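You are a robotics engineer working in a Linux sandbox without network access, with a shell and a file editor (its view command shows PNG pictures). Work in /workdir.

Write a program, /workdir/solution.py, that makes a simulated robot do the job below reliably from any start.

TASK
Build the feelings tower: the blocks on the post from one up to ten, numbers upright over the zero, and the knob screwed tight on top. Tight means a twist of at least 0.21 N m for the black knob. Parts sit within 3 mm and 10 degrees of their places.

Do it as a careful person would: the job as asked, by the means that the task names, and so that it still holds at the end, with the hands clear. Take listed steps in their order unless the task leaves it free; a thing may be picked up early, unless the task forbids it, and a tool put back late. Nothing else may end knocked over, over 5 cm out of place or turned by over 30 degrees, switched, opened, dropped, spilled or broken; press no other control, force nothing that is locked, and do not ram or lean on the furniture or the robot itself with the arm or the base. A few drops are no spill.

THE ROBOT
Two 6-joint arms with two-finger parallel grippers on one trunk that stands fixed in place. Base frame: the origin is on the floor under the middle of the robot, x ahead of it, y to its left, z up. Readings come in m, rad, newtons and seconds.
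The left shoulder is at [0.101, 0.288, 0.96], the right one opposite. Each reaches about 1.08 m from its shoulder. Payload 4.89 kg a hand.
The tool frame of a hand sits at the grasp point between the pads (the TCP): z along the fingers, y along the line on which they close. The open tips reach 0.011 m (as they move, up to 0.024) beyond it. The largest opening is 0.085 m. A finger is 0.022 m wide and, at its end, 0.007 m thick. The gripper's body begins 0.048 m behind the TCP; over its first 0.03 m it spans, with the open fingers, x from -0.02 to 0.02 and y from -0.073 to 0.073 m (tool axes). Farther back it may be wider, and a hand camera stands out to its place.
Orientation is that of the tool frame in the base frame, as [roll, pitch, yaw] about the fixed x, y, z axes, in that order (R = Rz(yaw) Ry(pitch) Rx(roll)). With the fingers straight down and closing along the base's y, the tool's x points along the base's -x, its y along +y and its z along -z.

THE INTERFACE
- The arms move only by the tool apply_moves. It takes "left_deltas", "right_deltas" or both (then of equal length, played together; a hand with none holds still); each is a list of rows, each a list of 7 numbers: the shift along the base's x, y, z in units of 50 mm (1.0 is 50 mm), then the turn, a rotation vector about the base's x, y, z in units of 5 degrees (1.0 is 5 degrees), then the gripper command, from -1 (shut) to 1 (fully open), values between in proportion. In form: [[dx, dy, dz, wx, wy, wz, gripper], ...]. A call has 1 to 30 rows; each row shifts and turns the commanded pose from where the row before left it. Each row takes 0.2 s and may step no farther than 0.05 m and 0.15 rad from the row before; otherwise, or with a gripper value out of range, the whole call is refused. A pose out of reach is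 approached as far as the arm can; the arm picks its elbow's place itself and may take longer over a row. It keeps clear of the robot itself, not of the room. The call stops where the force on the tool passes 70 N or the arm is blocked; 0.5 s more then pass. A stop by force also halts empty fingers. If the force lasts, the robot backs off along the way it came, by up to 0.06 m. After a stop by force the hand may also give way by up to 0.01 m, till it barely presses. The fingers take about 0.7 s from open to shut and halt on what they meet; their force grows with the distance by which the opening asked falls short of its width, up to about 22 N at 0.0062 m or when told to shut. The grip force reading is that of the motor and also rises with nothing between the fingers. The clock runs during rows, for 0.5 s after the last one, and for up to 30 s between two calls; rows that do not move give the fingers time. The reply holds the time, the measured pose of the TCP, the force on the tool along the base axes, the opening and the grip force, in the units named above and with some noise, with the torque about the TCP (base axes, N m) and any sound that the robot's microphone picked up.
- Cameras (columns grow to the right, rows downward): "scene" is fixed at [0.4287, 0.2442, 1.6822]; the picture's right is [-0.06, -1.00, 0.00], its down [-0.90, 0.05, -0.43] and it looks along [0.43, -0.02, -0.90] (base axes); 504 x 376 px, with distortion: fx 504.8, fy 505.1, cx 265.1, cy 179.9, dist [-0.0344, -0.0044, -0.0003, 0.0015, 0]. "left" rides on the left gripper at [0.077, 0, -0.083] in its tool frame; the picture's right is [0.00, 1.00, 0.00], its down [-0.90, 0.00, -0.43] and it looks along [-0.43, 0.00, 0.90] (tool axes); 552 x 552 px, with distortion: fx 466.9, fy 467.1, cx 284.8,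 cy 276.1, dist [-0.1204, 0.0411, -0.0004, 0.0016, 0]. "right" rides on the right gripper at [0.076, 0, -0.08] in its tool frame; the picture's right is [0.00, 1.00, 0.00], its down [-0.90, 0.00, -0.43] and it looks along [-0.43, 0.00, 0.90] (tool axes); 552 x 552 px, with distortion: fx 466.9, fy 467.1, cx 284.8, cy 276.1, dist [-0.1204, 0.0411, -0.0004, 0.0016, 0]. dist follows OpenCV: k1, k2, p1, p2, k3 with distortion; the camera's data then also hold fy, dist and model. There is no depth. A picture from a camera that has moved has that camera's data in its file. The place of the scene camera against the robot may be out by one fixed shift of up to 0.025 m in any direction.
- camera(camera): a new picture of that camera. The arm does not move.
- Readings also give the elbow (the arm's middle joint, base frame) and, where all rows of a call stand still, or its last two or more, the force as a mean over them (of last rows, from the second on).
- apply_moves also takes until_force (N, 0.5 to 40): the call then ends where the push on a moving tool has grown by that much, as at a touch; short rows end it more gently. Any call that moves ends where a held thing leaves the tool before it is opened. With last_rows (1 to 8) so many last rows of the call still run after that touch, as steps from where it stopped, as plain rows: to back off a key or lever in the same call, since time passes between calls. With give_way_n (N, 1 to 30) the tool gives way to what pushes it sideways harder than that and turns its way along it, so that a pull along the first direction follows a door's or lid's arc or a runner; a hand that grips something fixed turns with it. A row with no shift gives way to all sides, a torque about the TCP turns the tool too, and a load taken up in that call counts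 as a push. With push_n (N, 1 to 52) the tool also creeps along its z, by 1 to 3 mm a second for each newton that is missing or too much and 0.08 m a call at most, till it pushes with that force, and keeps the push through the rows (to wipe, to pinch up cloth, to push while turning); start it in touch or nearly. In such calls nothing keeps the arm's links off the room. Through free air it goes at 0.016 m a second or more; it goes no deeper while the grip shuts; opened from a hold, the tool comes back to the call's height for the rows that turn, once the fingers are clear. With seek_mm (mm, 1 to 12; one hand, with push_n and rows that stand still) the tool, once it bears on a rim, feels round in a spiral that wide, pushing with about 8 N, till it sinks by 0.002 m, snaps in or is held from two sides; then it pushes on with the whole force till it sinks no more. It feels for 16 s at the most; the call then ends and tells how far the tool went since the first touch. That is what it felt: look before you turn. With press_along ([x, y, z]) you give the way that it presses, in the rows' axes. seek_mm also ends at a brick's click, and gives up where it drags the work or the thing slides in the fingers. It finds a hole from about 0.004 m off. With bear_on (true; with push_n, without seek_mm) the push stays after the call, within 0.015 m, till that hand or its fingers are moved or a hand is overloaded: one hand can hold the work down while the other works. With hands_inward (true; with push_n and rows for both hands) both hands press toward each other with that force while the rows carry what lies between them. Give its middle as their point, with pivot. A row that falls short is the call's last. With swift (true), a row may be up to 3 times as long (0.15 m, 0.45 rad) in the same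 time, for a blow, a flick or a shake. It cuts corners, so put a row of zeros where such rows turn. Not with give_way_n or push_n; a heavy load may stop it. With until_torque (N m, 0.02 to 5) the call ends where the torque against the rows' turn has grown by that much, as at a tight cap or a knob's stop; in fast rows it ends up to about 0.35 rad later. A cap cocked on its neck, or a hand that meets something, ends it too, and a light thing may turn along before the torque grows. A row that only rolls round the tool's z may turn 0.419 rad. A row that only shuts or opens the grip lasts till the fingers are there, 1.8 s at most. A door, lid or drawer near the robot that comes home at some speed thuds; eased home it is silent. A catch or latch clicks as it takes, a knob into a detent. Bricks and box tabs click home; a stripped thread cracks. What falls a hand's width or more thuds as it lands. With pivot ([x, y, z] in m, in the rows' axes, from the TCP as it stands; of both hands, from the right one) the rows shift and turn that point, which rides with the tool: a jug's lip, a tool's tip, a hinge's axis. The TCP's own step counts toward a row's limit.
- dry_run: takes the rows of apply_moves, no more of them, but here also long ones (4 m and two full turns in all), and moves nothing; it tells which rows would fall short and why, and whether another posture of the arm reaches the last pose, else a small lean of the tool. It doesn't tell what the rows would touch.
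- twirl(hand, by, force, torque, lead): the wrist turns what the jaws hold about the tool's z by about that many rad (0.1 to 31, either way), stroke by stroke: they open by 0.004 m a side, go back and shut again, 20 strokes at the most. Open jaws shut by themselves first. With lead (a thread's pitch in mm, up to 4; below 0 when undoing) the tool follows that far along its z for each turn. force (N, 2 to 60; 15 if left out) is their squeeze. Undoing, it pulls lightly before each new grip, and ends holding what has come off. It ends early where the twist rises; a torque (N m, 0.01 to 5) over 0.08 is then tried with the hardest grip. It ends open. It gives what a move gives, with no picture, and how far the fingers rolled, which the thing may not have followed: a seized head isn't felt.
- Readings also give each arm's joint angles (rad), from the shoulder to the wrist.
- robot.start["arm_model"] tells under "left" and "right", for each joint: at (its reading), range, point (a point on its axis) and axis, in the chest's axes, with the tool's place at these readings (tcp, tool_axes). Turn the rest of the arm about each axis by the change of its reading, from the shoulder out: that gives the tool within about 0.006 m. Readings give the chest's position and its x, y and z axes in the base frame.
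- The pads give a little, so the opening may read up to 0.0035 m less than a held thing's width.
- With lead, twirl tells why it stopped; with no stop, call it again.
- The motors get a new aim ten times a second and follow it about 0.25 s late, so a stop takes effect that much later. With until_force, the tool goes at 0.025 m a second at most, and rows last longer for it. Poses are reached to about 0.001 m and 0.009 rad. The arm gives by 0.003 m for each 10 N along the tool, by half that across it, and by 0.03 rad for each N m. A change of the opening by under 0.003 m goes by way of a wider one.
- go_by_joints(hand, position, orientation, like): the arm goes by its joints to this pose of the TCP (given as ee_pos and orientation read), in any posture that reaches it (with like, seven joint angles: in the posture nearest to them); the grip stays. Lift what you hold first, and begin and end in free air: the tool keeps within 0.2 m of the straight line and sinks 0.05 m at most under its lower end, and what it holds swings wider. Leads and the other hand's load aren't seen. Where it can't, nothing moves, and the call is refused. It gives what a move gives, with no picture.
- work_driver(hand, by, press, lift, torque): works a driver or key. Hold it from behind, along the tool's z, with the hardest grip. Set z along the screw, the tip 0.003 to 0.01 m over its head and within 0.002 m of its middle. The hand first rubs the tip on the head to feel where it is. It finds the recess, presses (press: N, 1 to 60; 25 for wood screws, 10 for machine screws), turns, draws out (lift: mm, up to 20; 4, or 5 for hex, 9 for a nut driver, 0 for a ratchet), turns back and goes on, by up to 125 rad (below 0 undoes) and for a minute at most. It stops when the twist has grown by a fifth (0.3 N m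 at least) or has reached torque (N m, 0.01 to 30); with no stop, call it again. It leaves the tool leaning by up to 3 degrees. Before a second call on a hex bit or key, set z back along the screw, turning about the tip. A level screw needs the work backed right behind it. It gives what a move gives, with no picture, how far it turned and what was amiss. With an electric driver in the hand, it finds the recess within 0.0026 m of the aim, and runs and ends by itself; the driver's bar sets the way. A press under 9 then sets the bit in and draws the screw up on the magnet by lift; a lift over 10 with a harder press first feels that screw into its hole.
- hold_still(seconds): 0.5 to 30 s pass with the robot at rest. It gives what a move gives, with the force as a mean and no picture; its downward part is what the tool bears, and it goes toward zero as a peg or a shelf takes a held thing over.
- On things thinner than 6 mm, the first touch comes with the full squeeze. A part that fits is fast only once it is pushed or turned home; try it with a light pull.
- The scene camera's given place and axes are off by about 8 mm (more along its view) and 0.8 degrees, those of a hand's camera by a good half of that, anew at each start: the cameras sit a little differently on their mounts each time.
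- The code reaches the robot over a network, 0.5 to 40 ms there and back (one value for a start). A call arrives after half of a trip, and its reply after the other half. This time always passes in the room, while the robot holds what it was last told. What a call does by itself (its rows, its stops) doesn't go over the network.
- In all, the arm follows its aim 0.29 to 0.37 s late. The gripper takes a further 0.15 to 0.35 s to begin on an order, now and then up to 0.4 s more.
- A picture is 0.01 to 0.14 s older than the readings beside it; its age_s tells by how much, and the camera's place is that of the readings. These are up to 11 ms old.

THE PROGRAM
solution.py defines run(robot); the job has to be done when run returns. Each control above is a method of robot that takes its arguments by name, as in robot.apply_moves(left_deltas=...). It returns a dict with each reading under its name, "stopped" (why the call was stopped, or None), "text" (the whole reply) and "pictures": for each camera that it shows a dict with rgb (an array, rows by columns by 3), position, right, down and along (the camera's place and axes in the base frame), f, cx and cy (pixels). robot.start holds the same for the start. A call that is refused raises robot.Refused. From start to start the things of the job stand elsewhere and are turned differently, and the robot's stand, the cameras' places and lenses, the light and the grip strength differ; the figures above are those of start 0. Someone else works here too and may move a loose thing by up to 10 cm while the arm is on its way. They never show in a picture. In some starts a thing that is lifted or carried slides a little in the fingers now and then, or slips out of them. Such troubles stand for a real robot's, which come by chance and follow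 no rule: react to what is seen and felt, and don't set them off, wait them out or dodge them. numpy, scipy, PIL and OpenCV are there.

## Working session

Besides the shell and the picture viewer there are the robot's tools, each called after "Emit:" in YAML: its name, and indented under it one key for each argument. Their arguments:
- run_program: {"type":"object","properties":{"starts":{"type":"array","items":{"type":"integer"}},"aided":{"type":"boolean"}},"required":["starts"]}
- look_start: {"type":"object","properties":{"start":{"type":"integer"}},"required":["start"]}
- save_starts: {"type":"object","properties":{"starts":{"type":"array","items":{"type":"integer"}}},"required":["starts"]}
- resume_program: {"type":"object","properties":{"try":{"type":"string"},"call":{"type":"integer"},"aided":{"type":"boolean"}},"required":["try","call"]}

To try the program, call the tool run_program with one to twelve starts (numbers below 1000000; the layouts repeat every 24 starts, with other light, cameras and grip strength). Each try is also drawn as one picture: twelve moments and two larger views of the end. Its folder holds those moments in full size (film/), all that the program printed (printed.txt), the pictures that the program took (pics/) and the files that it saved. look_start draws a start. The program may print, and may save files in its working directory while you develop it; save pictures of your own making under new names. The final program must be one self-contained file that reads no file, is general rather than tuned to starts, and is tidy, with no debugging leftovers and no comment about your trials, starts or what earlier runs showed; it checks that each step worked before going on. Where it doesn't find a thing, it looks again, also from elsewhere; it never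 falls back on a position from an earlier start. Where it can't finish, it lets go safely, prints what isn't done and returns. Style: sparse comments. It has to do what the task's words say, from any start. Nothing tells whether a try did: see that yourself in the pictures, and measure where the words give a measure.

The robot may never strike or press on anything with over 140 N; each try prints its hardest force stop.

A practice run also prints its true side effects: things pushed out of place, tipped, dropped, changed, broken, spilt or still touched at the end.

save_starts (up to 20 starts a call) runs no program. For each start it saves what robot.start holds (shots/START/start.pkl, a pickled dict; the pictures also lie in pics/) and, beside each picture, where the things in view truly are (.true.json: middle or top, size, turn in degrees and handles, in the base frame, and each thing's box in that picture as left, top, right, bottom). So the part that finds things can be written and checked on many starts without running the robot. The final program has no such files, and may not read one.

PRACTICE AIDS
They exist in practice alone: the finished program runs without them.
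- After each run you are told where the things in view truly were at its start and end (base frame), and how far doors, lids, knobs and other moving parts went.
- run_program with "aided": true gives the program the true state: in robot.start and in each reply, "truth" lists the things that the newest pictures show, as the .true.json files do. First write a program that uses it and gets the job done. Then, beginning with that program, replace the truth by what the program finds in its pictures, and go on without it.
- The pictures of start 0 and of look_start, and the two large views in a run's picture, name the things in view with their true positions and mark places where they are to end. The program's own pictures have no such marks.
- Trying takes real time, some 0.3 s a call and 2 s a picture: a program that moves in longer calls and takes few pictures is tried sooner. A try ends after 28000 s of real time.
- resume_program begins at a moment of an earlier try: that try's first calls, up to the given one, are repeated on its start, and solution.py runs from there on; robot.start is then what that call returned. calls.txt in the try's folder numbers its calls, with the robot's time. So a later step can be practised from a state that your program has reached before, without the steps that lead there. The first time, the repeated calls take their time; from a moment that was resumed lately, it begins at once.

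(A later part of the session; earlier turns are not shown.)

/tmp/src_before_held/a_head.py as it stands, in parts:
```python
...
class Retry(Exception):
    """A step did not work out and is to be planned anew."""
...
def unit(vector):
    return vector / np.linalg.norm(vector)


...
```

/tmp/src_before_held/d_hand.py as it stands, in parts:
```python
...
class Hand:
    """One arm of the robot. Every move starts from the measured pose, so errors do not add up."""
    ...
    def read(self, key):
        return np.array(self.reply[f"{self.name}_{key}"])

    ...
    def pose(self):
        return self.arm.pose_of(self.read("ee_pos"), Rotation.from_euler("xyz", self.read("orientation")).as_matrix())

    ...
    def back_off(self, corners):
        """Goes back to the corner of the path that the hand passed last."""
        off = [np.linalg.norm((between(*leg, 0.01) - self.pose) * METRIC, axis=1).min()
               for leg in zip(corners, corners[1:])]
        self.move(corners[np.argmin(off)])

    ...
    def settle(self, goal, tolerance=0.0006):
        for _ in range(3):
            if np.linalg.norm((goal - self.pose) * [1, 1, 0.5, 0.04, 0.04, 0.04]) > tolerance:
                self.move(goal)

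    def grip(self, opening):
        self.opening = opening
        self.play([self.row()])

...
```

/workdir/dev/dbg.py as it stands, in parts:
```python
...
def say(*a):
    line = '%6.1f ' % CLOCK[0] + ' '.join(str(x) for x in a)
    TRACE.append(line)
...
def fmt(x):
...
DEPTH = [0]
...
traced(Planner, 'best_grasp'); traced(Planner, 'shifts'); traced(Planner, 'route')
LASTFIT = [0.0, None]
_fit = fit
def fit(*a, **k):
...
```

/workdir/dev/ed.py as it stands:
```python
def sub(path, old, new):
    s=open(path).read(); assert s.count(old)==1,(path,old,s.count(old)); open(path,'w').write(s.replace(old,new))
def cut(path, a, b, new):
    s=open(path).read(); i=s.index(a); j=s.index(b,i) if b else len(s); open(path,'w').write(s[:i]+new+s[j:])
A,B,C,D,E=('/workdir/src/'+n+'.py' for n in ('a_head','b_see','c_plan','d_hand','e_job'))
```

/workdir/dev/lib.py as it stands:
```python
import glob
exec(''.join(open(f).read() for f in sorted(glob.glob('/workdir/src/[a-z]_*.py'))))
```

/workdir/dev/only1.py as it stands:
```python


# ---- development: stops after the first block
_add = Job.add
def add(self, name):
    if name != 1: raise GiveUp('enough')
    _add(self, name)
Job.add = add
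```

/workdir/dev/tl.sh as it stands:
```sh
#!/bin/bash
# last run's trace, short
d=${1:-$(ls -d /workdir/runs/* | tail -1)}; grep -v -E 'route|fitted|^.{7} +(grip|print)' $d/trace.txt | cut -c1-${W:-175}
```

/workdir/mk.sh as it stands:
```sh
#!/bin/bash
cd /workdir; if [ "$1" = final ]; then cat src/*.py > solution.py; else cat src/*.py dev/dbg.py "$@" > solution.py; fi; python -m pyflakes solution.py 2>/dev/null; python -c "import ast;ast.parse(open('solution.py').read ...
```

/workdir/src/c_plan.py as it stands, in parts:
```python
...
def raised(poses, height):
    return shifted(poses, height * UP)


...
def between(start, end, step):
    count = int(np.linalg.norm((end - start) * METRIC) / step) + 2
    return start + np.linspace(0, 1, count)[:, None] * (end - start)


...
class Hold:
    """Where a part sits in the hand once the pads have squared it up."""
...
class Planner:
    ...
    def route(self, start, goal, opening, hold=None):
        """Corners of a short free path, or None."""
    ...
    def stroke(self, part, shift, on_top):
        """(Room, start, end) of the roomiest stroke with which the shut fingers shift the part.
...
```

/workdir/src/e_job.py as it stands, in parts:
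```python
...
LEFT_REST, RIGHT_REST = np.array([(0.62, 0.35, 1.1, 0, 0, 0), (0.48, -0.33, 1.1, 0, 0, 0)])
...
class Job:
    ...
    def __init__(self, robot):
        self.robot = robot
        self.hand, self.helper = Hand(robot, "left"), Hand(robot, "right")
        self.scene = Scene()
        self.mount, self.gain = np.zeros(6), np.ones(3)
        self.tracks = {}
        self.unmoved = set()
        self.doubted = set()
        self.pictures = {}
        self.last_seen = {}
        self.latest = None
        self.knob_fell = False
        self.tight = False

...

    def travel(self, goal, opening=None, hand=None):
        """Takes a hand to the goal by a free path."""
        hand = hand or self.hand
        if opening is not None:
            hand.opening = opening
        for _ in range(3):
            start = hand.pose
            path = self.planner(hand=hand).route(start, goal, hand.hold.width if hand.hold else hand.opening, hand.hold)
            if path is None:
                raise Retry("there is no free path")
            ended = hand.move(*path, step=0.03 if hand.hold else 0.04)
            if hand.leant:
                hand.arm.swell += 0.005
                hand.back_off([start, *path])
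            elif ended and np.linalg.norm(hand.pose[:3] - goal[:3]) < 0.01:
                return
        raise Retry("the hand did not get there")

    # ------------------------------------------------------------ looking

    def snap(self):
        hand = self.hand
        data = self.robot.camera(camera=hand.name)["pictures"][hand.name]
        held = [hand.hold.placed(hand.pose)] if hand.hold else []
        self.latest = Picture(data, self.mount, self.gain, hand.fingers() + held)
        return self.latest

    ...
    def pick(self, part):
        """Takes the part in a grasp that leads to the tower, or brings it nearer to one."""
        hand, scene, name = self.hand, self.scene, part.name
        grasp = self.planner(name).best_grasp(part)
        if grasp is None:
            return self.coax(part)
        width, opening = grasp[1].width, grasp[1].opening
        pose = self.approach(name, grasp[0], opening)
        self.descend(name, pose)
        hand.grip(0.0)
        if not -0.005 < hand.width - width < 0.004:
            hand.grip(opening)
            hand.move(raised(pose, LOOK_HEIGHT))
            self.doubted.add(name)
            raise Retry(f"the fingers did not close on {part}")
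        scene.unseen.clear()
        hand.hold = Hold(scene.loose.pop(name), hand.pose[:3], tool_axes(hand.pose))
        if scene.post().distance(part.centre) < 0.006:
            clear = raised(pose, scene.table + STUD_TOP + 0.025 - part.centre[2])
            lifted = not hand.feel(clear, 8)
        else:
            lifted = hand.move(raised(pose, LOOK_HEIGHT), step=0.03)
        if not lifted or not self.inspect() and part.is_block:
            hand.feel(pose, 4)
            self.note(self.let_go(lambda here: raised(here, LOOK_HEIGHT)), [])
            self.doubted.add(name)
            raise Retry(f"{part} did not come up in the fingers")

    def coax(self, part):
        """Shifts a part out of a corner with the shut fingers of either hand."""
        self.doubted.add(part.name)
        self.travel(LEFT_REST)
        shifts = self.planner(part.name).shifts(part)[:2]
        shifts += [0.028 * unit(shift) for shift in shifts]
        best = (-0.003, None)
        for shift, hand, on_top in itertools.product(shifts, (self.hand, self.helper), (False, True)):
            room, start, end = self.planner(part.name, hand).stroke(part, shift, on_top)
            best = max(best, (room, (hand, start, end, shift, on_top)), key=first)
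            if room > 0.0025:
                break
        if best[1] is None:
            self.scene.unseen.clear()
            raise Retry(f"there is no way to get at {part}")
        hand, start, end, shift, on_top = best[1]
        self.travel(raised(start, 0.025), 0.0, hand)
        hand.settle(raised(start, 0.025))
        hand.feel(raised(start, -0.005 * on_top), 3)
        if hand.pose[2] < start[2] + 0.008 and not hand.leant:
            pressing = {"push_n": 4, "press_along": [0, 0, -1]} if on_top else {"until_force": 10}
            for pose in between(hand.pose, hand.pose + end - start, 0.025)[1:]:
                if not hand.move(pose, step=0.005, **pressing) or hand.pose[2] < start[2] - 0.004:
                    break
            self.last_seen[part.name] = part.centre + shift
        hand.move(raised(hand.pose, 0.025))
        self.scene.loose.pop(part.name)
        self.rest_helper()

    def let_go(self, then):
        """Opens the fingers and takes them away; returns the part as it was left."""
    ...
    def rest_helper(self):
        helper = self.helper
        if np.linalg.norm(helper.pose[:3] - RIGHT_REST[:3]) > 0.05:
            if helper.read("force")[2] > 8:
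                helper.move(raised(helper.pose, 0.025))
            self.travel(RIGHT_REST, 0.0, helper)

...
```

View /tmp/g.png

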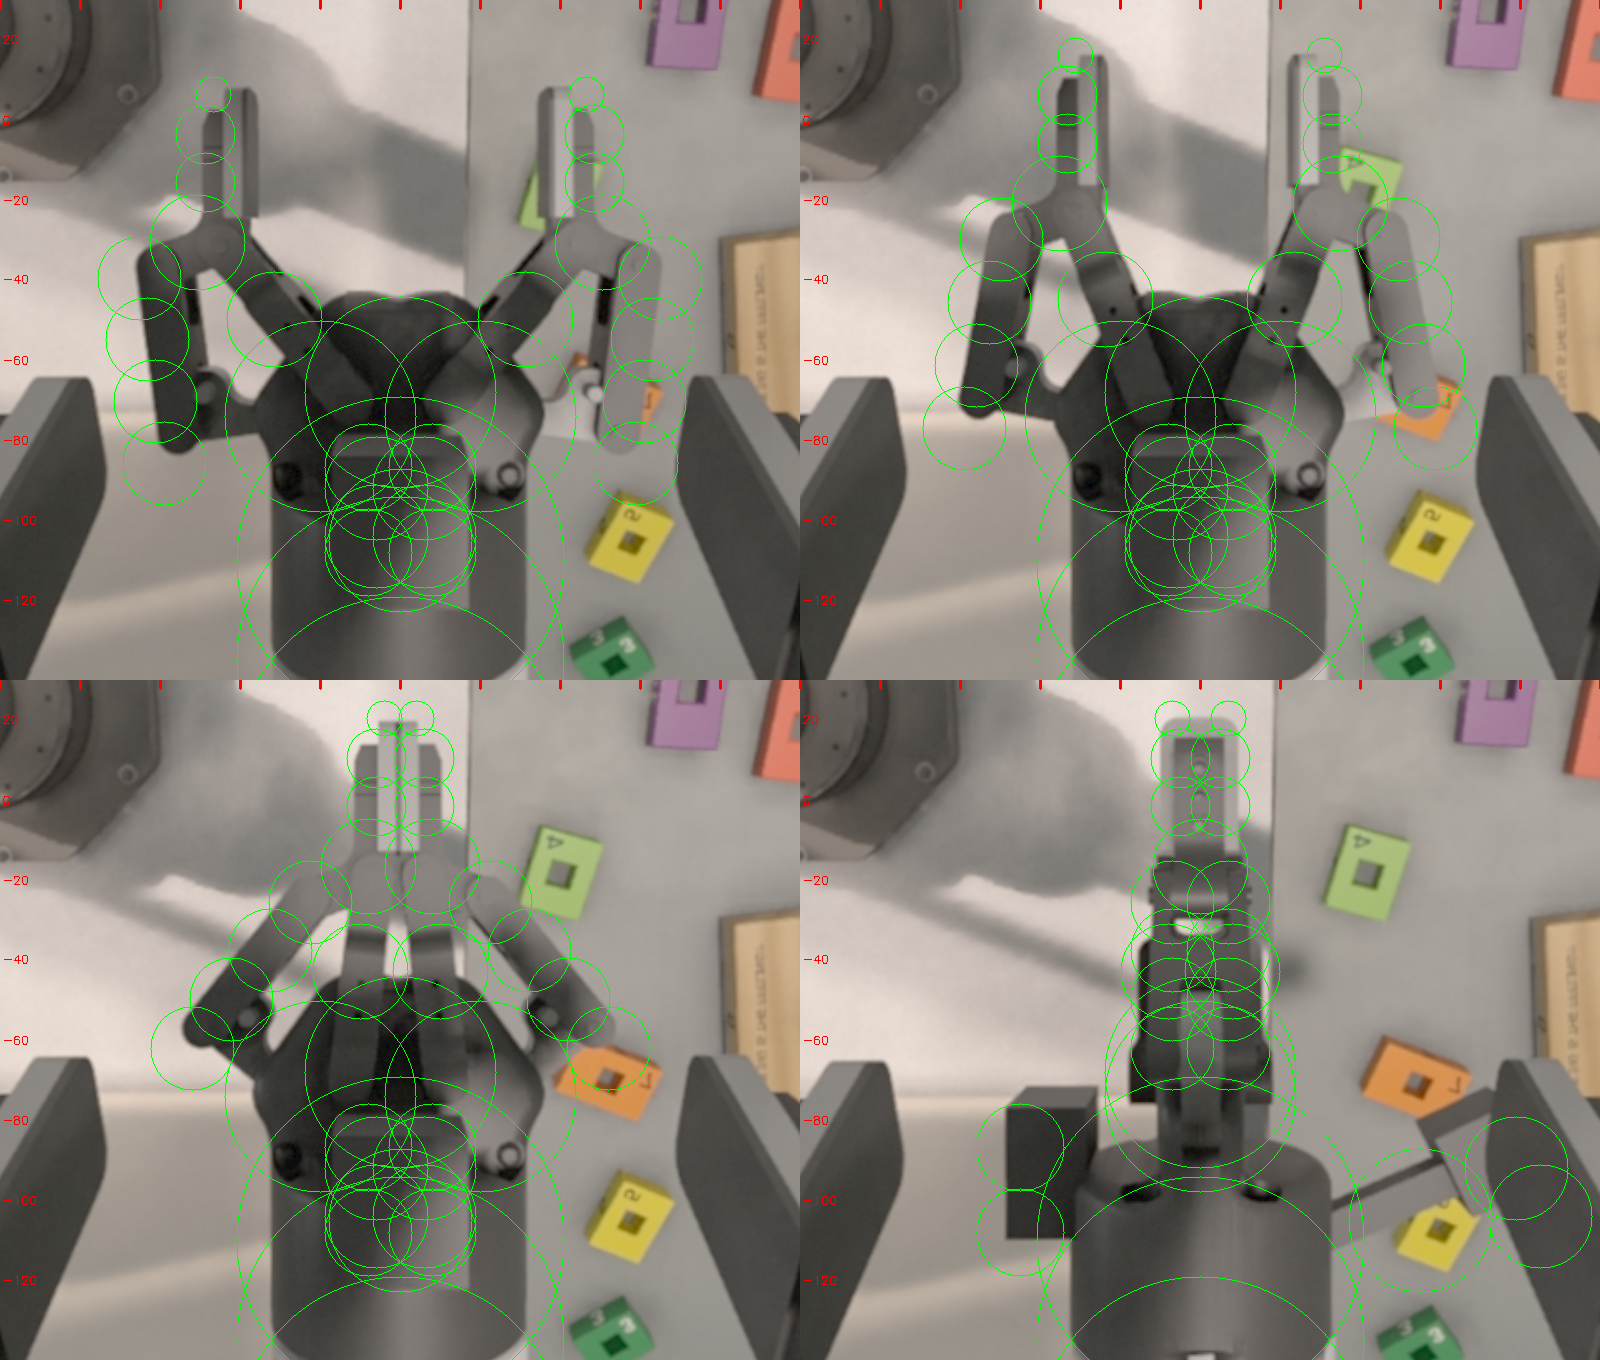

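```bash
cd /workdir; export OMP_NUM_THREADS=1; (python dev/p1.py 0 1 2 3 4 5 6 7 8 9 10 11 > /tmp/pa.txt 2>&1 &  python dev/p1.py 12 13 14 15 16 17 18 19 20 21 22 23 > /tmp/pb.txt 2>&1; wait); cat /tmp/pa.txt /tmp/pb.txt
```

```text
0 t8.2 1 [70/40 6cm] 2 3 4 5 [17/31 16cm] 6 7 [6/8 4cm] 8 [39/0 1cm] 9 10 knob
1 t12.3 [-5/16 1cm] 1 [-1/0 1cm] 2 [77/40 6cm] 3 [-27/0 0cm] 4 [-105/-8 2cm] 5 [-84/8 20cm] 6 7 [5/0 2cm] 8 9 10 knob
2 t10.6 [-4/40 4cm] 1 [-19/0 3cm] 2 [-10/0 1cm] 3 4 [-64/-16 1cm] 5 [30/0 2cm] 6 7 8 9 [-10/0 1cm] 10 knob
3 t13.3 [-59/-8 0cm] 1 [31/0 2cm] 2 3 4 5 [-41/31 13cm] 6 7 [68/0 1cm] 8 [13/0 1cm] 9 10 [76/24 9cm] knob
4 t91.0 RPUSH(2 -0 -35|[-1  3]|-2.2) LDRAW(87 -23 -0|[-1  3]|2.1) [105/-56 20cm] 1 [-22/-16 1cm] 2 [14/0 1cm] 3 4 5 6 7 [5/24 1cm] 8 9 10 knob
5 t14.6 [-57/16 1cm] 1 [76/31 5cm] 2 [6/0 1cm] 3 [16/0 6cm] 4 [39/0 1cm] 5 6 [-91/0 3cm] 7 [-79/40 20cm] 8 [97/8 1cm] 9 10 knob
6 t8.7 [-16/0 1cm] 1 [39/0 2cm] 2 [-6/0 1cm] 3 4 [-21/0 1cm] 5 [5/16 2cm] 6 [73/31 1cm] 7 [-0/0 3cm] 8 [77/24 5cm] 9 10 knob
7 t6.3 [-12/40 6cm] 1 [80/0 2cm] 2 3 4 [-76/0 1cm] 5 6 7 8 [98/16 2cm] 9 10 knob
8 t12.5 [-10/40 19cm] 1 [52/-8 3cm] 2 [1/0 1cm] 3 [-0/0 5cm] 4 [-16/0 3cm] 5 [-8/0 4cm] 6 [4/0 1cm] 7 [-34/0 1cm] 8 [-4/0 2cm] 9 10 [-14/24 7cm] knob
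9 t9.3 [114/-50 3cm] 1 [-16/16 3cm] 2 3 4 [96/24 1cm] 5 [-8/40 25cm] 6 7 8 9 10 knob
10 t7.4 1 2 3 4 5 [125/-16 6cm] 6 [20/0 0cm] 7 8 [45/0 0cm] 9 10 knob
11 t14.3 [-55/16 7cm] 1 [9/0 2cm] 2 3 [-16/31 5cm] 4 [96/40 2cm] 5 [-21/40 22cm] 6 [-6/0 1cm] 7 [-19/0 3cm] 8 [-50/-40 1cm] 9 10 knob
12 t17.9 [-84/31 5cm] 1 [-45/31 6cm] 2 [-28/0 2cm] 3 [11/0 4cm] 4 [-25/-16 1cm] 5 [-7/40 23cm] 6 [67/8 2cm] 7 [11/0 1cm] 8 [-38/0 1cm] 9 [-36/0 1cm] 10 knob
13 t6.9 [-18/0 1cm] 1 2 [22/0 1cm] 3 [-79/0 0cm] 4 5 6 [40/0 0cm] 7 8 9 10 [47/8 6cm] knob
14 t12.4 1 2 3 [-26/-8 0cm] 4 [-4/-16 1cm] 5 [-25/-8 1cm] 6 7 [49/0 2cm] 8 [-22/40 6cm] 9 10 knob
15 t16.8 LDRAW(133 -57 1|[-1  4]|2.6) [-48/31 19cm] 1 [-75/-8 1cm] 2 3 4 5 6 [-111/-50 30cm] 7 [30/0 2cm] 8 [-16/0 1cm] 9 10 knob
16 t7.5 1 2 3 4 5 [-102/16 1cm] 6 7 8 [82/24 1cm] 9 10 [20/16 5cm] knob
17 t9.1 [9/0 19cm] 1 [5/0 3cm] 2 3 4 [-25/0 2cm] 5 [-47/0 2cm] 6 7 8 9 10 knob
18 t19.6 LDRAW(140 -55 4|[0 4]|6.1) 1 2 [49/0 1cm] 3 4 [34/31 1cm] 5 [-35/16 6cm] 6 7 8 9 10 [67/40 12cm] knob
19 t15.3 [-70/16 11cm] 1 2 3 4 5 [-16/24 27cm] 6 7 [-0/0 1cm] 8 [-127/-24 12cm] 9 10 [43/16 6cm] knob
20 t13.5 [-87/0 1cm] 1 [86/40 8cm] 2 [-13/-8 3cm] 3 [13/-8 0cm] 4 5 6 [29/40 1cm] 7 8 [-90/-8 2cm] 9 10 [86/24 11cm] knob
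21 t16.0 1 [23/0 1cm] 2 [39/8 6cm] 3 [-29/0 0cm] 4 5 6 [-65/-31 1cm] 7 [-39/24 15cm] 8 9 [-94/0 3cm] 10 knob
22 t9.5 [-39/40 6cm] 1 2 [74/0 3cm] 3 4 5 [46/-8 3cm] 6 [-68/-40 0cm] 7 8 9 10 knob
23 t6.4 [-39/0 1cm] 1 2 3 4 5 6 7 [-46/24 2cm] 8 9 10 [88/24 7cm] knob
```

```bash
cd /workdir; python - <<'EOF'
exec(open('dev/ed.py').read())
cut(E,"    def travel(self, goal, opening=None, hand=None):","    # ------------------------------------------------------------ looking",
'''    def travel(self, goal, opening=None, hand=None):
        """Takes a hand to the goal by a free path, feeling its way where that is narrow."""
        hand, guard = hand or self.hand, {}
        if opening is not None and self.planner(hand=hand).room(hand.pose, opening) > 0:
            hand.opening = opening
        for attempt in range(3):
            planner, start = self.planner(hand=hand), hand.pose
            width = hand.hold.width if hand.hold else hand.opening
            path = planner.route(start, goal, width, hand.hold)
            if path is None:
                raise Retry("there is no free path")
            poses = np.vstack([between(*leg, 0.012)[1:] for leg in zip([start, *path], path)])
            if attempt or planner.room(poses, width, hand.hold).min() < 0.004:
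                guard = {"until_force": 10}
            if not hand.move(*path, step=0.03 if hand.hold else 0.04, **guard) or hand.leant:
                hand.arm.swell += 0.005 * hand.leant
                hand.back_off([start, *path])
            elif np.linalg.norm(hand.pose[:3] - goal[:3]) < 0.01:
                break
        else:
            raise Retry("the hand did not get there")
        if opening not in (None, hand.opening):
            hand.grip(opening)

''')
cut(E,"        self.travel(LEFT_REST)\n        shifts =","        hand.settle(raised(start, 0.025))",
'''        self.travel(LEFT_REST, 0.0)
        shifts = self.planner(part.name).shifts(part)[:2]
        shifts += [0.028 * unit(shift) for shift in shifts]
        options = []
        for shift, hand, on_top in itertools.product(shifts, (self.hand, self.helper), (False, True)):
            room, start, end = self.planner(part.name, hand).stroke(part, shift, on_top)
            value = room - 0.003 * self.strokes.count((hand, on_top))
            options += [(value, hand, start, end, shift, on_top)] * int(room > -0.003)
            if value > 0.0025:
                break
        if not options:
            self.scene.unseen.clear()
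            raise Retry(f"there is no way to get at {part}")
        _, hand, start, end, shift, on_top = max(options, key=first)
        self.strokes.append((hand, on_top))
        self.travel(raised(start, 0.025), 0.0, hand)
''')
sub(E,"""        self.scene.loose.pop(part.name)
        self.rest_helper()
""","""        self.scene.loose.pop(part.name)
        self.rest_helper()
        self.travel(LEFT_REST)
""")
sub(E,"        self.latest = None\n","        self.latest = None\n        self.strokes = []\n")
sub(E,"        scene.unseen.clear()\n        hand.hold = Hold(scene.loose.pop","        scene.unseen.clear()\n        self.strokes.clear()\n        hand.hold = Hold(scene.loose.pop")
sub('dev/dbg.py',"LASTFIT = [0.0, None]\n","""_move = Hand.move
def move(self, *c, **k):
    r = _move(self, *c, **k)
    if k.get('until_force') == 10 and k.get('step', 0) > 0.02: say(' ' * DEPTH[0] + 'narrow', self.name, fmt(c[-1]), '->', r, '' if r else fmt(self.pose) + ' F %s' % self.read('force').tolist())
    return r
Hand.move = move
LASTFIT = [0.0, None]
""")
EOF
./mk.sh dev/only1.py
```

```text
(no output)
```

Emit:
run_program:
  starts: [76,4,28]
  aided: true

```text
start 76: the program ran to its end; ended at 451 s after 113 calls; force stops 0; side effects: none; picture: runs/024_start76/film.png
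truly, at the start (base frame, m): tower stand middle [0.793, 0.202, 0.839], turned -94.0 degrees; number one block middle [0.941, -0.02, 0.739], turned 15.0 degrees; number two block middle [0.723, 0.438, 0.739], turned 158.0 degrees; number three block middle [0.905, 0.308, 0.739], turned 104.0 degrees; number four block middle [0.666, 0.176, 0.739], turned -137.0 degrees; number five block middle [0.875, 0.498, 0.739], turned -72.0 degrees; number six block middle [0.9, 0.125, 0.739], turned 177.0 degrees; number seven block middle [0.725, 0.344, 0.739], turned -121.0 degrees; number eight block middle [0.804, 0.065, 0.739], turned 95.0 degrees; number nine block middle [0.826, 0.338, 0.739], turned -76.0 degrees; number ten block middle [0.658, 0.063, 0.739], turned -114.0 degrees; black knob middle [0.901, 0.205, 0.741], turned 136.0 degrees; blue plug middle [0.646, -0.128, 0.737], turned 0.0 degrees; green plug middle [0.68, -0.052, 0.737], turned 0.0 degrees; white plug middle [0.714, -0.128, 0.737], turned 0.0 degrees; red plug middle [0.748, -0.052, 0.737], turned 0.0 degrees
truly, at the end (base frame, m): tower stand middle [0.793, 0.202, 0.839], turned -94.0 degrees; number one block middle [0.793, 0.202, 0.767], turned -94.0 degrees; number two block middle [0.723, 0.438, 0.739], turned 158.0 degrees; number three block middle [0.905, 0.308, 0.739], turned 104.0 degrees; number four block middle [0.666, 0.176, 0.739], turned -137.0 degrees; number five block middle [0.875, 0.498, 0.739], turned -72.0 degrees; number six block middle [0.9, 0.125, 0.739], turned 177.0 degrees; number seven block middle [0.725, 0.344, 0.739], turned -121.0 degrees; number eight block middle [0.804, 0.065, 0.739], turned 95.0 degrees; number nine block middle [0.826, 0.338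, 0.739], turned -76.0 degrees; number ten block middle [0.658, 0.063, 0.739], turned -114.0 degrees; black knob middle [0.901, 0.205, 0.741], turned 136.0 degrees; blue plug middle [0.646, -0.128, 0.737], turned 0.0 degrees
truly, parts that move: door lever turns from 0 (shut) to 40 (open) degrees: -0 at the start, -0 to -0 on the way, -0 at the end
43 Trying again: there is no way to get at block 1
86 Trying again: there is no way to get at block 1
415 Trying again: block 1 lies otherwise than thought
449 Stopped: enough.
452 Not in place: block 2, block 3, block 4, block 5, block 6, block 7, block 8, block 9, block 10, the knob.
calls 114 cpu 227 odd 0

start 4: the program ran to its end; ended at 986 s after 121 calls; force stops 0; side effects: none; picture: runs/024_start4/film.png
truly, at the start (base frame, m): tower stand middle [0.793, 0.202, 0.839], turned -94.0 degrees; number one block middle [0.941, -0.02, 0.739], turned 15.0 degrees; number two block middle [0.723, 0.438, 0.739], turned 158.0 degrees; number three block middle [0.905, 0.308, 0.739], turned 104.0 degrees; number four block middle [0.666, 0.176, 0.739], turned -137.0 degrees; number five block middle [0.875, 0.498, 0.739], turned -72.0 degrees; number six block middle [0.9, 0.125, 0.739], turned 177.0 degrees; number seven block middle [0.725, 0.344, 0.739], turned -121.0 degrees; number eight block middle [0.804, 0.065, 0.739], turned 95.0 degrees; number nine block middle [0.826, 0.338, 0.739], turned -76.0 degrees; number ten block middle [0.658, 0.063, 0.739], turned -114.0 degrees; black knob middle [0.901, 0.205, 0.741], turned 136.0 degrees; blue plug middle [0.646, -0.128, 0.737], turned 0.0 degrees; green plug middle [0.68, -0.052, 0.737], turned 0.0 degrees; white plug middle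 [0.714, -0.128, 0.737], turned 0.0 degrees; red plug middle [0.748, -0.052, 0.737], turned 0.0 degrees
truly, at the end (base frame, m): tower stand middle [0.793, 0.202, 0.839], turned -94.0 degrees; number one block middle [0.94, -0.005, 0.739], turned 4.0 degrees; number two block middle [0.723, 0.438, 0.739], turned 158.0 degrees; number three block middle [0.905, 0.308, 0.739], turned 104.0 degrees; number four block middle [0.666, 0.176, 0.739], turned -137.0 degrees; number five block middle [0.875, 0.498, 0.739], turned -72.0 degrees; number six block middle [0.9, 0.125, 0.739], turned 177.0 degrees; number seven block middle [0.725, 0.344, 0.739], turned -121.0 degrees; number eight block middle [0.804, 0.065, 0.739], turned 95.0 degrees; number nine block middle [0.826, 0.338, 0.739], turned -76.0 degrees; number ten block middle [0.658, 0.063, 0.739], turned -114.0 degrees; black knob middle [0.901, 0.205, 0.741], turned 136.0 degrees; blue plug middle [0.646, -0.128, 0.737], turned 0.0 degrees
106 Trying again: there is no way to get at block 1
146 Trying again: there is no way to get at block 1
184 Trying again: there is no way to get at block 1
223 Trying again: there is no way to get at block 1
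263 Trying again: there is no way to get at block 1
302 Trying again: there is no way to get at block 1
340 Trying again: there is no way to get at block 1
377 Trying again: there is no way to get at block 1
414 Trying again: there is no way to get at block 1
452 Trying again: there is no way to get at block 1
489 Trying again: there is no way to get at block 1
527 Trying again: there is no way to get at block 1
565 Trying again: there is no way to get at block 1
602 Trying again: there is no way to get at block 1
641 Trying again: there is no way to get at block 1
680 Trying again: there is no way to get at block 1
722 Trying again: there is no way to get at block 1
762 Trying again: there is no way to get at block 1
802 Trying again: there is no way to get at block 1
840 Trying again: there is no way to get at block 1
878 Trying again: there is no way to get at block 1
915 Trying again: there is no way to get at block 1
955 Trying again: there is no way to get at block 1
955 Stopped: block 1 could not be put on.
986 Not in place: block 1, block 2, block 3, block 4, block 5, block 6, block 7, block 8, block 9, block 10, the knob.
calls 122 cpu 895 odd 0

start 28: the program ran to its end; ended at 1092 s after 163 calls; force stops 0; side effects: none; picture: runs/024_start28/film.png
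truly, at the start (base frame, m): tower stand middle [0.793, 0.202, 0.839], turned -94.0 degrees; number one block middle [0.941, -0.02, 0.739], turned 15.0 degrees; number two block middle [0.723, 0.438, 0.739], turned 158.0 degrees; number three block middle [0.905, 0.308, 0.739], turned 104.0 degrees; number four block middle [0.666, 0.176, 0.739], turned -137.0 degrees; number five block middle [0.875, 0.498, 0.739], turned -72.0 degrees; number six block middle [0.9, 0.125, 0.739], turned 177.0 degrees; number seven block middle [0.725, 0.344, 0.739], turned -121.0 degrees; number eight block middle [0.804, 0.065, 0.739], turned 95.0 degrees; number nine block middle [0.826, 0.338, 0.739], turned -76.0 degrees; number ten block middle [0.658, 0.063, 0.739], turned -114.0 degrees; black knob middle [0.901, 0.205, 0.741], turned 136.0 degrees; blue plug middle [0.646, -0.128, 0.737], turned 0.0 degrees; green plug middle [0.68, -0.052, 0.737], turned 0.0 degrees; white plug middle [0.714, -0.128, 0.737], turned 0.0 degrees; red plug middle [0.748, -0.052, 0.737], turned 0.0 degrees
truly, at the end (base frame, m): tower stand middle [0.793, 0.202, 0.839], turned -94.0 degrees; number one block middle [0.937, -0.006, 0.739], turned 6.0 degrees; number three block middle [0.905, 0.308, 0.739], turned 104.0 degrees; number four block middle [0.666, 0.176, 0.739], turned -137.0 degrees; number five block middle [0.875, 0.498, 0.739], turned -72.0 degrees; number six block middle [0.9, 0.125, 0.739], turned 177.0 degrees; number eight block middle [0.804, 0.065, 0.739], turned 95.0 degrees; number nine block middle [0.826, 0.338, 0.739], turned -76.0 degrees; number ten block middle [0.658, 0.063, 0.739], turned -114.0 degrees; black knob middle [0.901, 0.205, 0.741],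 turned 136.0 degrees; blue plug middle [0.646, -0.128, 0.737], turned 0.0 degrees
112 Trying again: there is no way to get at block 1
161 Trying again: there is no way to get at block 1
202 Trying again: there is no way to get at block 1
245 Trying again: there is no way to get at block 1
288 Trying again: there is no way to get at block 1
330 Trying again: there is no way to get at block 1
372 Trying again: there is no way to get at block 1
415 Trying again: there is no way to get at block 1
460 Trying again: there is no way to get at block 1
503 Trying again: there is no way to get at block 1
548 Trying again: there is no way to get at block 1
589 Trying again: there is no way to get at block 1
631 Trying again: there is no way to get at block 1
677 Trying again: there is no way to get at block 1
714 Trying again: there is no way to get at block 1
756 Trying again: there is no way to get at block 1
801 Trying again: there is no way to get at block 1
845 Trying again: there is no way to get at block 1
888 Trying again: there is no way to get at block 1
930 Trying again: there is no way to get at block 1
974 Trying again: there is no way to get at block 1
1017 Trying again: there is no way to get at block 1
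1061 Trying again: there is no way to get at block 1
1061 Stopped: block 1 could not be put on.
1092 Not in place: block 1, block 2, block 3, block 4, block 5, block 6, block 7, block 8, block 9, block 10, the knob.
calls 164 cpu 914 odd 0
```

```bash
cd /workdir; for s in 76 4 28; do echo == $s; W=190 dev/tl.sh runs/024_start$s | grep -v -E 'detect (2|3|4|5|6|7|8|9|10|knob)' | head -42; tail -1 runs/024_start$s/trace.txt; done
```

```text
== 76
   0.0 > survey
  21.4 print stand[793.7, 202.0, 748.2] yaw -94 up 1.00 lead 1.56
  21.4 print 1[941.9, -19.7, 739.7] yaw 15 up 1.00 lead 1.05
  21.4 > pick 1[941.9, -19.7, 739.7] yaw 15 up 1.00
  21.4  best_grasp 1[941.9, -19.7, 739.7] yaw 15 up 1.00 -> None  
  21.4  > coax 1[941.9, -19.7, 739.7] yaw 15 up 1.00
  43.3   shifts 1[941.9, -19.7, 739.7] yaw 15 up 1.00 -> [[-0.021, 0.077, 0.0] [-0.05, 0.087, 0.0]]  
  43.3 PRINT Trying again: there is no way to get at block 1
  43.3 print stand[793.7, 202.0, 748.2] yaw -94 up 1.00 lead 1.66
  43.3 > search 1
  43.3  detect 1 [pic15] -> False None 
  78.1  detect 1 [pic17] -> True 1[942.0, -19.7, 739.7] yaw 15 up 1.00 
  80.3  examine 1[942.0, -19.7, 739.7] yaw 15 up 1.00 pic17 -> True 1[942.7, -19.4, 739.7] yaw 105 up 1.00 
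  80.3 print 1[942.7, -19.4, 739.7] yaw 15 up 1.00 lead 1.00
  80.3 > pick 1[942.7, -19.4, 739.7] yaw 15 up 1.00
  80.3  best_grasp 1[942.7, -19.4, 739.7] yaw 15 up 1.00 -> None  
  80.3  > coax 1[942.7, -19.4, 739.7] yaw 15 up 1.00
  85.5   shifts 1[942.7, -19.4, 739.7] yaw 15 up 1.00 -> [[-0.021, 0.077, 0.0] [-0.026, 0.097, 0.0] [-0.05, 0.087, 0.0]]  
  85.5 PRINT Trying again: there is no way to get at block 1
  85.5 print stand[793.7, 202.0, 748.2] yaw -94 up 1.00 lead 1.66
  85.5 > search 1
  85.5  detect 1 [pic21] -> False None 
 121.0  detect 1 [pic23] -> True 1[941.9, -19.5, 739.7] yaw 15 up 1.00 
 123.3  examine 1[941.9, -19.5, 739.7] yaw 15 up 1.00 pic23 -> True 1[941.6, -19.9, 739.7] yaw 15 up 1.00 
 123.3 print 1[941.6, -19.9, 739.7] yaw 15 up 1.00 lead 1.05
 123.3 > pick 1[941.6, -19.9, 739.7] yaw 15 up 1.00
 123.3  best_grasp 1[941.6, -19.9, 739.7] yaw 15 up 1.00 -> None  
 123.3  > coax 1[941.6, -19.9, 739.7] yaw 15 up 1.00
 129.4   shifts 1[941.6, -19.9, 739.7] yaw 15 up 1.00 -> [[-0.021, 0.077, 0.0] [-0.026, 0.097, 0.0] [-0.05, 0.087, 0.0]]  
 168.7   feel (953.5 -69.1 762.8|14.0 8.8 -24.3) 3 -> False (952.9 -68.8 763.1|13.8 8.7 -24.6) F [0.0, 0.1, -0.7] 
 180.1 print stand[793.7, 202.0, 748.2] yaw -94 up 1.00 lead 1.66
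 180.1 > search 1
 180.1  detect 1 [pic36] -> False None 
 185.0  detect 1 [pic38] -> True 1[937.0, -1.0, 739.7] yaw 14 up 1.00 
 187.6  examine 1[937.0, -1.0, 739.7] yaw 14 up 1.00 pic38 -> True 1[936.4, -1.0, 739.7] yaw 14 up 1.00 
 187.6 print 1[936.4, -1.0, 739.7] yaw 14 up 1.00 lead 1.05
 187.6 > pick 1[936.4, -1.0, 739.7] yaw 14 up 1.00
 187.6  best_grasp 1[936.4, -1.0, 739.7] yaw 14 up 1.00 -> None  
 187.6  > coax 1[936.4, -1.0, 739.7] yaw 14 up 1.00
 193.6   shifts 1[936.4, -1.0, 739.7] yaw 14 up 1.00 -> [[-0.016, 0.058, 0.0] [-0.021, 0.077, 0.0] [0.0, 0.08, 0.0] ..4]  
 248.2   narrow left (921.6 7.2 797.8|88.7 -24.6 -0.3) -> True 
 251.1   feel (921.6 7.2 767.8|88.7 -24.6 -0.3) 3 -> True (921.5 7.7 774.2|88.3 -25.0 -0.1) F [-1.1, 0.3, 1.6] 
 451.5 room 0.619 [ 0.858 -0.037  0.793] [0.974 0.238 0.731] table 0.7307355638182975 [4.9 0.6 3.6 7.1 4.5 0.6]
== 4
   0.0 > survey
  21.2 print stand[792.8, 201.6, 747.2] yaw -94 up 1.00 lead 0.66
  21.2 print 1[940.8, -20.7, 738.7] yaw 15 up 1.00 lead 0.31
  40.4 confirm 1 pic15 -> True 1[940.8, -20.6, 738.7] yaw 14 up 1.00 share 1.00 
  40.4 print 1[940.8, -20.6, 738.7] yaw 14 up 1.00 lead 0.89
  40.4 > pick 1[940.8, -20.6, 738.7] yaw 14 up 1.00
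  40.4  best_grasp 1[940.8, -20.6, 738.7] yaw 14 up 1.00 -> None  
  40.4  > coax 1[940.8, -20.6, 738.7] yaw 14 up 1.00
  46.0   shifts 1[940.8, -20.6, 738.7] yaw 14 up 1.00 -> [[-0.021, 0.077, 0.0] [-0.026, 0.097, 0.0] [-0.05, 0.087, 0.0]]  
  86.4   feel (954.9 -75.5 759.2|1.4 0.2 -34.7) 3 -> False (954.9 -75.8 758.9|1.5 0.4 -35.1) F [0.0, 0.3, -0.2] 
  97.1 print stand[792.8, 201.6, 747.2] yaw -94 up 1.00 lead 0.76
  97.1 > search 1
  97.1  detect 1 [pic27] -> True 1[940.5, -6.9, 738.7] yaw 94 up 1.00 
 100.8  examine 1[940.5, -6.9, 738.7] yaw 94 up 1.00 pic27 -> True 1[939.4, -5.1, 738.7] yaw 4 up 1.00 
 100.8 print 1[939.4, -5.1, 738.7] yaw 4 up 1.00 lead 1.05
 100.8 > pick 1[939.4, -5.1, 738.7] yaw 4 up 1.00
 100.8  best_grasp 1[939.4, -5.1, 738.7] yaw 4 up 1.00 -> None  
 100.8  > coax 1[939.4, -5.1, 738.7] yaw 4 up 1.00
 105.5   shifts 1[939.4, -5.1, 738.7] yaw 4 up 1.00 -> [[-0.021, 0.077, 0.0] [-0.04, 0.069, 0.0] [-0.03, 0.052, 0.0]]  
 105.5 PRINT Trying again: there is no way to get at block 1
 105.5 print stand[792.8, 201.6, 747.2] yaw -94 up 1.00 lead 0.76
 105.5 > search 1
 105.5  detect 1 [pic31] -> True 1[940.9, -7.3, 738.7] yaw 94 up 1.00 
 140.6  examine 1[940.9, -7.3, 738.7] yaw 94 up 1.00 pic31 -> True 1[940.0, -5.5, 738.7] yaw 4 up 1.00 
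 140.6 print 1[940.0, -5.5, 738.7] yaw 4 up 1.00 lead 1.05
 140.6 > pick 1[940.0, -5.5, 738.7] yaw 4 up 1.00
 140.6  best_grasp 1[940.0, -5.5, 738.7] yaw 4 up 1.00 -> None  
 140.6  > coax 1[940.0, -5.5, 738.7] yaw 4 up 1.00
 145.6   shifts 1[940.0, -5.5, 738.7] yaw 4 up 1.00 -> [[-0.021, 0.077, 0.0] [-0.04, 0.069, 0.0] [-0.03, 0.052, 0.0]]  
 145.6 PRINT Trying again: there is no way to get at block 1
 145.6 print stand[792.8, 201.6, 747.2] yaw -94 up 1.00 lead 0.76
 145.6 > search 1
 145.6  detect 1 [pic35] -> True 1[940.7, -7.3, 738.7] yaw 94 up 1.00 
 179.0  examine 1[940.7, -7.3, 738.7] yaw 94 up 1.00 pic35 -> True 1[939.8, -5.3, 738.7] yaw 4 up 1.00 
 179.0 print 1[939.8, -5.3, 738.7] yaw 4 up 1.00 lead 1.05
 179.0 > pick 1[939.8, -5.3, 738.7] yaw 4 up 1.00
 179.0  best_grasp 1[939.8, -5.3, 738.7] yaw 4 up 1.00 -> None  
 179.0  > coax 1[939.8, -5.3, 738.7] yaw 4 up 1.00
 183.8   shifts 1[939.8, -5.3, 738.7] yaw 4 up 1.00 -> [[-0.021, 0.077, 0.0] [-0.04, 0.069, 0.0] [-0.03, 0.052, 0.0]]  
 183.8 PRINT Trying again: there is no way to get at block 1
 183.8 print stand[792.8, 201.6, 747.2] yaw -94 up 1.00 lead 0.76
 183.8 > search 1
 985.8 room 0.6175 [ 0.858 -0.038  0.792] [0.972 0.236 0.73 ] table 0.7297185175075387 [ 1.   0.4 -5.9  4.9 -1.5  3. ]
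== 28
   0.0 > survey
  21.8 print stand[792.9, 201.8, 748.1] yaw -94 up 1.00 lead 1.37
  21.8 print 1[940.7, -20.0, 739.6] yaw 15 up 1.00 lead 1.01
  21.8 > pick 1[940.7, -20.0, 739.6] yaw 15 up 1.00
  21.8  best_grasp 1[940.7, -20.0, 739.6] yaw 15 up 1.00 -> None  
  21.8  > coax 1[940.7, -20.0, 739.6] yaw 15 up 1.00
  44.2   shifts 1[940.7, -20.0, 739.6] yaw 15 up 1.00 -> [[-0.021, 0.077, 0.0] [-0.05, 0.087, 0.0]]  
  84.9   feel (963.9 -73.4 761.9|4.3 5.8 -28.5) 3 -> False (964.4 -71.5 762.9|4.2 5.8 -28.4) F [0.2, -0.4, 0.3] 
  95.9 print stand[792.9, 201.8, 748.1] yaw -94 up 1.00 lead 1.47
  95.9 > search 1
  95.9  detect 1 [pic25] -> False None 
 102.2  detect 1 [pic27] -> True 1[938.5, -5.9, 739.6] yaw 97 up 1.00 
 104.7  examine 1[938.5, -5.9, 739.6] yaw 97 up 1.00 pic27 -> True 1[937.5, -6.1, 739.6] yaw 6 up 1.00 
 104.7 print 1[937.5, -6.1, 739.6] yaw 6 up 1.00 lead 1.05
 104.7 > pick 1[937.5, -6.1, 739.6] yaw 6 up 1.00
 104.7  best_grasp 1[937.5, -6.1, 739.6] yaw 6 up 1.00 -> None  
 104.7  > coax 1[937.5, -6.1, 739.6] yaw 6 up 1.00
 111.6   shifts 1[937.5, -6.1, 739.6] yaw 6 up 1.00 -> [[-0.021, 0.077, 0.0] [-0.03, 0.052, 0.0] [-0.04, 0.069, 0.0]]  
 111.6 PRINT Trying again: there is no way to get at block 1
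 111.6 print stand[792.9, 201.8, 748.1] yaw -94 up 1.00 lead 1.47
 111.6 > search 1
 111.6  detect 1 [pic31] -> False None 
 146.5  detect 1 [pic33] -> True 1[936.8, -5.6, 739.6] yaw 6 up 1.00 
 155.5  examine 1[936.8, -5.6, 739.6] yaw 6 up 1.00 pic33 -> True 1[937.1, -5.5, 739.6] yaw 6 up 1.00 
 155.5 print 1[937.1, -5.5, 739.6] yaw 6 up 1.00 lead 1.05
 155.5 > pick 1[937.1, -5.5, 739.6] yaw 6 up 1.00
 155.5  best_grasp 1[937.1, -5.5, 739.6] yaw 6 up 1.00 -> None  
 155.5  > coax 1[937.1, -5.5, 739.6] yaw 6 up 1.00
 160.6   shifts 1[937.1, -5.5, 739.6] yaw 6 up 1.00 -> [[-0.021, 0.077, 0.0] [-0.03, 0.052, 0.0] [-0.04, 0.069, 0.0] ..4]  
 160.6 PRINT Trying again: there is no way to get at block 1
 160.6 print stand[792.9, 201.8, 748.1] yaw -94 up 1.00 lead 1.47
 160.6 > search 1
 160.6  detect 1 [pic39] -> False None 
 194.2  detect 1 [pic41] -> True 1[937.4, -5.8, 739.6] yaw 6 up 1.00 
 196.5  examine 1[937.4, -5.8, 739.6] yaw 6 up 1.00 pic41 -> True 1[937.5, -5.6, 739.6] yaw 6 up 1.00 
 196.5 print 1[937.5, -5.6, 739.6] yaw 6 up 1.00 lead 1.05
 196.5 > pick 1[937.5, -5.6, 739.6] yaw 6 up 1.00
 196.5  best_grasp 1[937.5, -5.6, 739.6] yaw 6 up 1.00 -> None  
 196.5  > coax 1[937.5, -5.6, 739.6] yaw 6 up 1.00
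 202.1   shifts 1[937.5, -5.6, 739.6] yaw 6 up 1.00 -> [[-0.021, 0.077, 0.0] [-0.03, 0.052, 0.0] [-0.04, 0.069, 0.0]]  
 202.1 PRINT Trying again: there is no way to get at block 1
 202.1 print stand[792.9, 201.8, 748.1] yaw -94 up 1.00 lead 1.47
1092.0 room 0.6175 [ 0.858 -0.037  0.793] [0.973 0.236 0.731] table 0.7306329579964571 [ 2.3  0.3  2.8  5.7  2.4 -7. ]
```

```bash
cd /workdir; sed -n '/^def find_wall/,$p' src/b_see.py; cat dev/state.py; cat dev/viz.py | head -40
```

```text
def find_wall(pictures, table):
    """The y of the table's left edge, where the wall stands."""
    score = np.zeros(MAP_SHAPE[1])
    rows = slice(*((np.array([0.62, 1.0]) - MAP_ORIGIN[0]) / MAP_CELL).astype(int))
    for picture in pictures:
        slopes = log_slopes(picture, table, 1, 1)[rows]
        sharp = slopes - (np.roll(slopes, 3, 1) + np.roll(slopes, -3, 1)) / 2
        tint = sharp[..., 1] - sharp[..., ::2].mean(-1)
        for signal, cap in ((sharp.mean(-1), 0.06), (tint, 0.02)):
            pieces = np.clip(signal, -cap, cap)[:240].reshape(6, 40, -1).mean(1) / cap
            score += np.abs(pieces).mean(0) ** 2
    ys = MAP_ORIGIN[1] + np.arange(MAP_SHAPE[1]) * MAP_CELL
    score[ys < 0.5] = 0
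    return ys[score.argmax()]


def find_speaker(pictures, table):
    """The tall white box beside the work, by the four edges of its top."""
    half = int(round(SPEAKER_SIZE[0] / 2 / MAP_CELL))
    edges = np.zeros((4,) + MAP_SHAPE)
    for picture in pictures:
        for axis in (0, 1):
            step = np.clip(log_slopes(picture, table + SPEAKER_SIZE[2], axis, 2).mean(-1), -0.3, 0.3)
            step = ndimage.uniform_filter1d(step, 2 * half - 6, axis=1 - axis)
            edges[2 * axis] += np.roll(step, half, axis)
            edges[2 * axis + 1] -= np.roll(step, -half, axis)
    score = edges.mean(0) + edges.min(0)
    cell = np.unravel_index(score.argmax(), MAP_SHAPE)
    return Box(map_point(cell, table + SPEAKER_SIZE[2] / 2), np.eye(3), SPEAKER_SIZE)


def find_sheet(pictures, table):
    """The instruction sheet that leans behind the work, by its bright lower edge."""
    step = sum(np.clip(log_slopes(picture, table, 0, 3).mean(-1), -0.1, 0.25) for picture in pictures)
    rows, columns = np.indices(MAP_SHAPE).astype(np.float32)
    length, best = int(0.42 / MAP_CELL), (-np.inf,)
    for slant in np.arange(-0.3, 0.3, 0.01):
        sheared = cv2.remap(step, columns, rows + np.float32(slant) * (columns - MAP_SHAPE[1] / 2), cv2.INTER_LINEAR)
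        score = ndimage.uniform_filter1d(sheared, length, axis=1, mode="constant")
        score[:int((0.92 - MAP_ORIGIN[0]) / MAP_CELL)] = 0
        best = max(best, (score.max(), slant, *np.unravel_index(score.argmax(), MAP_SHAPE)))
    _, slant, row, column = best
    foot = map_point([row + slant * (column - MAP_SHAPE[1] / 2), column], table)
    return leaning_card(foot, -np.arctan(slant))
"""state.py RUN CALL: replays the run's own program up to CALL and stores the job's state for a resume"""
import sys,pickle,types
sys.path.insert(0,'/workdir/dev')
from rp import Replay
d,n=sys.argv[1],int(sys.argv[2])
m=types.ModuleType('old');sys.modules['old']=m
src=open(d+'/solution.py').read();exec(src[:src.index('# ---- development wrapper')],m.__dict__)
r=Replay(d,n);job=m.Job(r)
try:
    job.survey()
    for name in (*m.BLOCKS,'knob'): job.add(name)
except Replay.End as e: print('end',e)
job.robot=job.hand.robot=job.helper.robot=None
seen=set()
for ps in job.pictures.values():
    for p in ps: p.map=p.map_key=None
for _,ss in job.tracks.values():
    for s in ss: s.picture.map=s.picture.map_key=None
pickle.dump(job,open('/workdir/dev/state_%s_%d.pkl'%(d.split('/')[-1],n),'wb'))
print(job.scene.stacked,job.hand.hold and job.hand.hold.part.centre,job.hand.pose,list(job.scene.loose),job.doubted)
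from lib import *
def crop(part,pic,z=None,reach=3,others=(),size=360,gamma=.7):
    px=pic.project(part.to_base(part.shape));c=(px.min(0)+px.max(0))/2;z=size/((px.max(0)-px.min(0)).max()+24)
    M=np.array([[z,0,size/2-z*c[0]],[0,z,size/2-z*c[1]]])
    im=cv2.warpAffine(pic.raw[...,::-1].copy(),M,(size,size),flags=cv2.INTER_CUBIC);im=(255*(im/255.)**gamma).astype(np.uint8)
    pts,_=outline(part,pic,1.0);s=Sighting(part,pic,reach,others)
    for p in pic.project(part.to_base(pts))@M[:,:2].T+M[:,2]: cv2.circle(im,tuple(np.round(p).astype(int).tolist()),0,(255,255,255),-1)
    for p in s.pixels@M[:,:2].T+M[:,2]: cv2.circle(im,tuple(np.round(p).astype(int).tolist()),1,(255,0,255),-1)
    return im
def sheet(ims,cols,f='v/a.png'):
    ims=list(ims)
    while len(ims)%cols: ims.append(np.zeros_like(ims[0]))
    cv2.imwrite(f,np.vstack([np.hstack(ims[i:i+cols]) for i in range(0,len(ims),cols)]))
```

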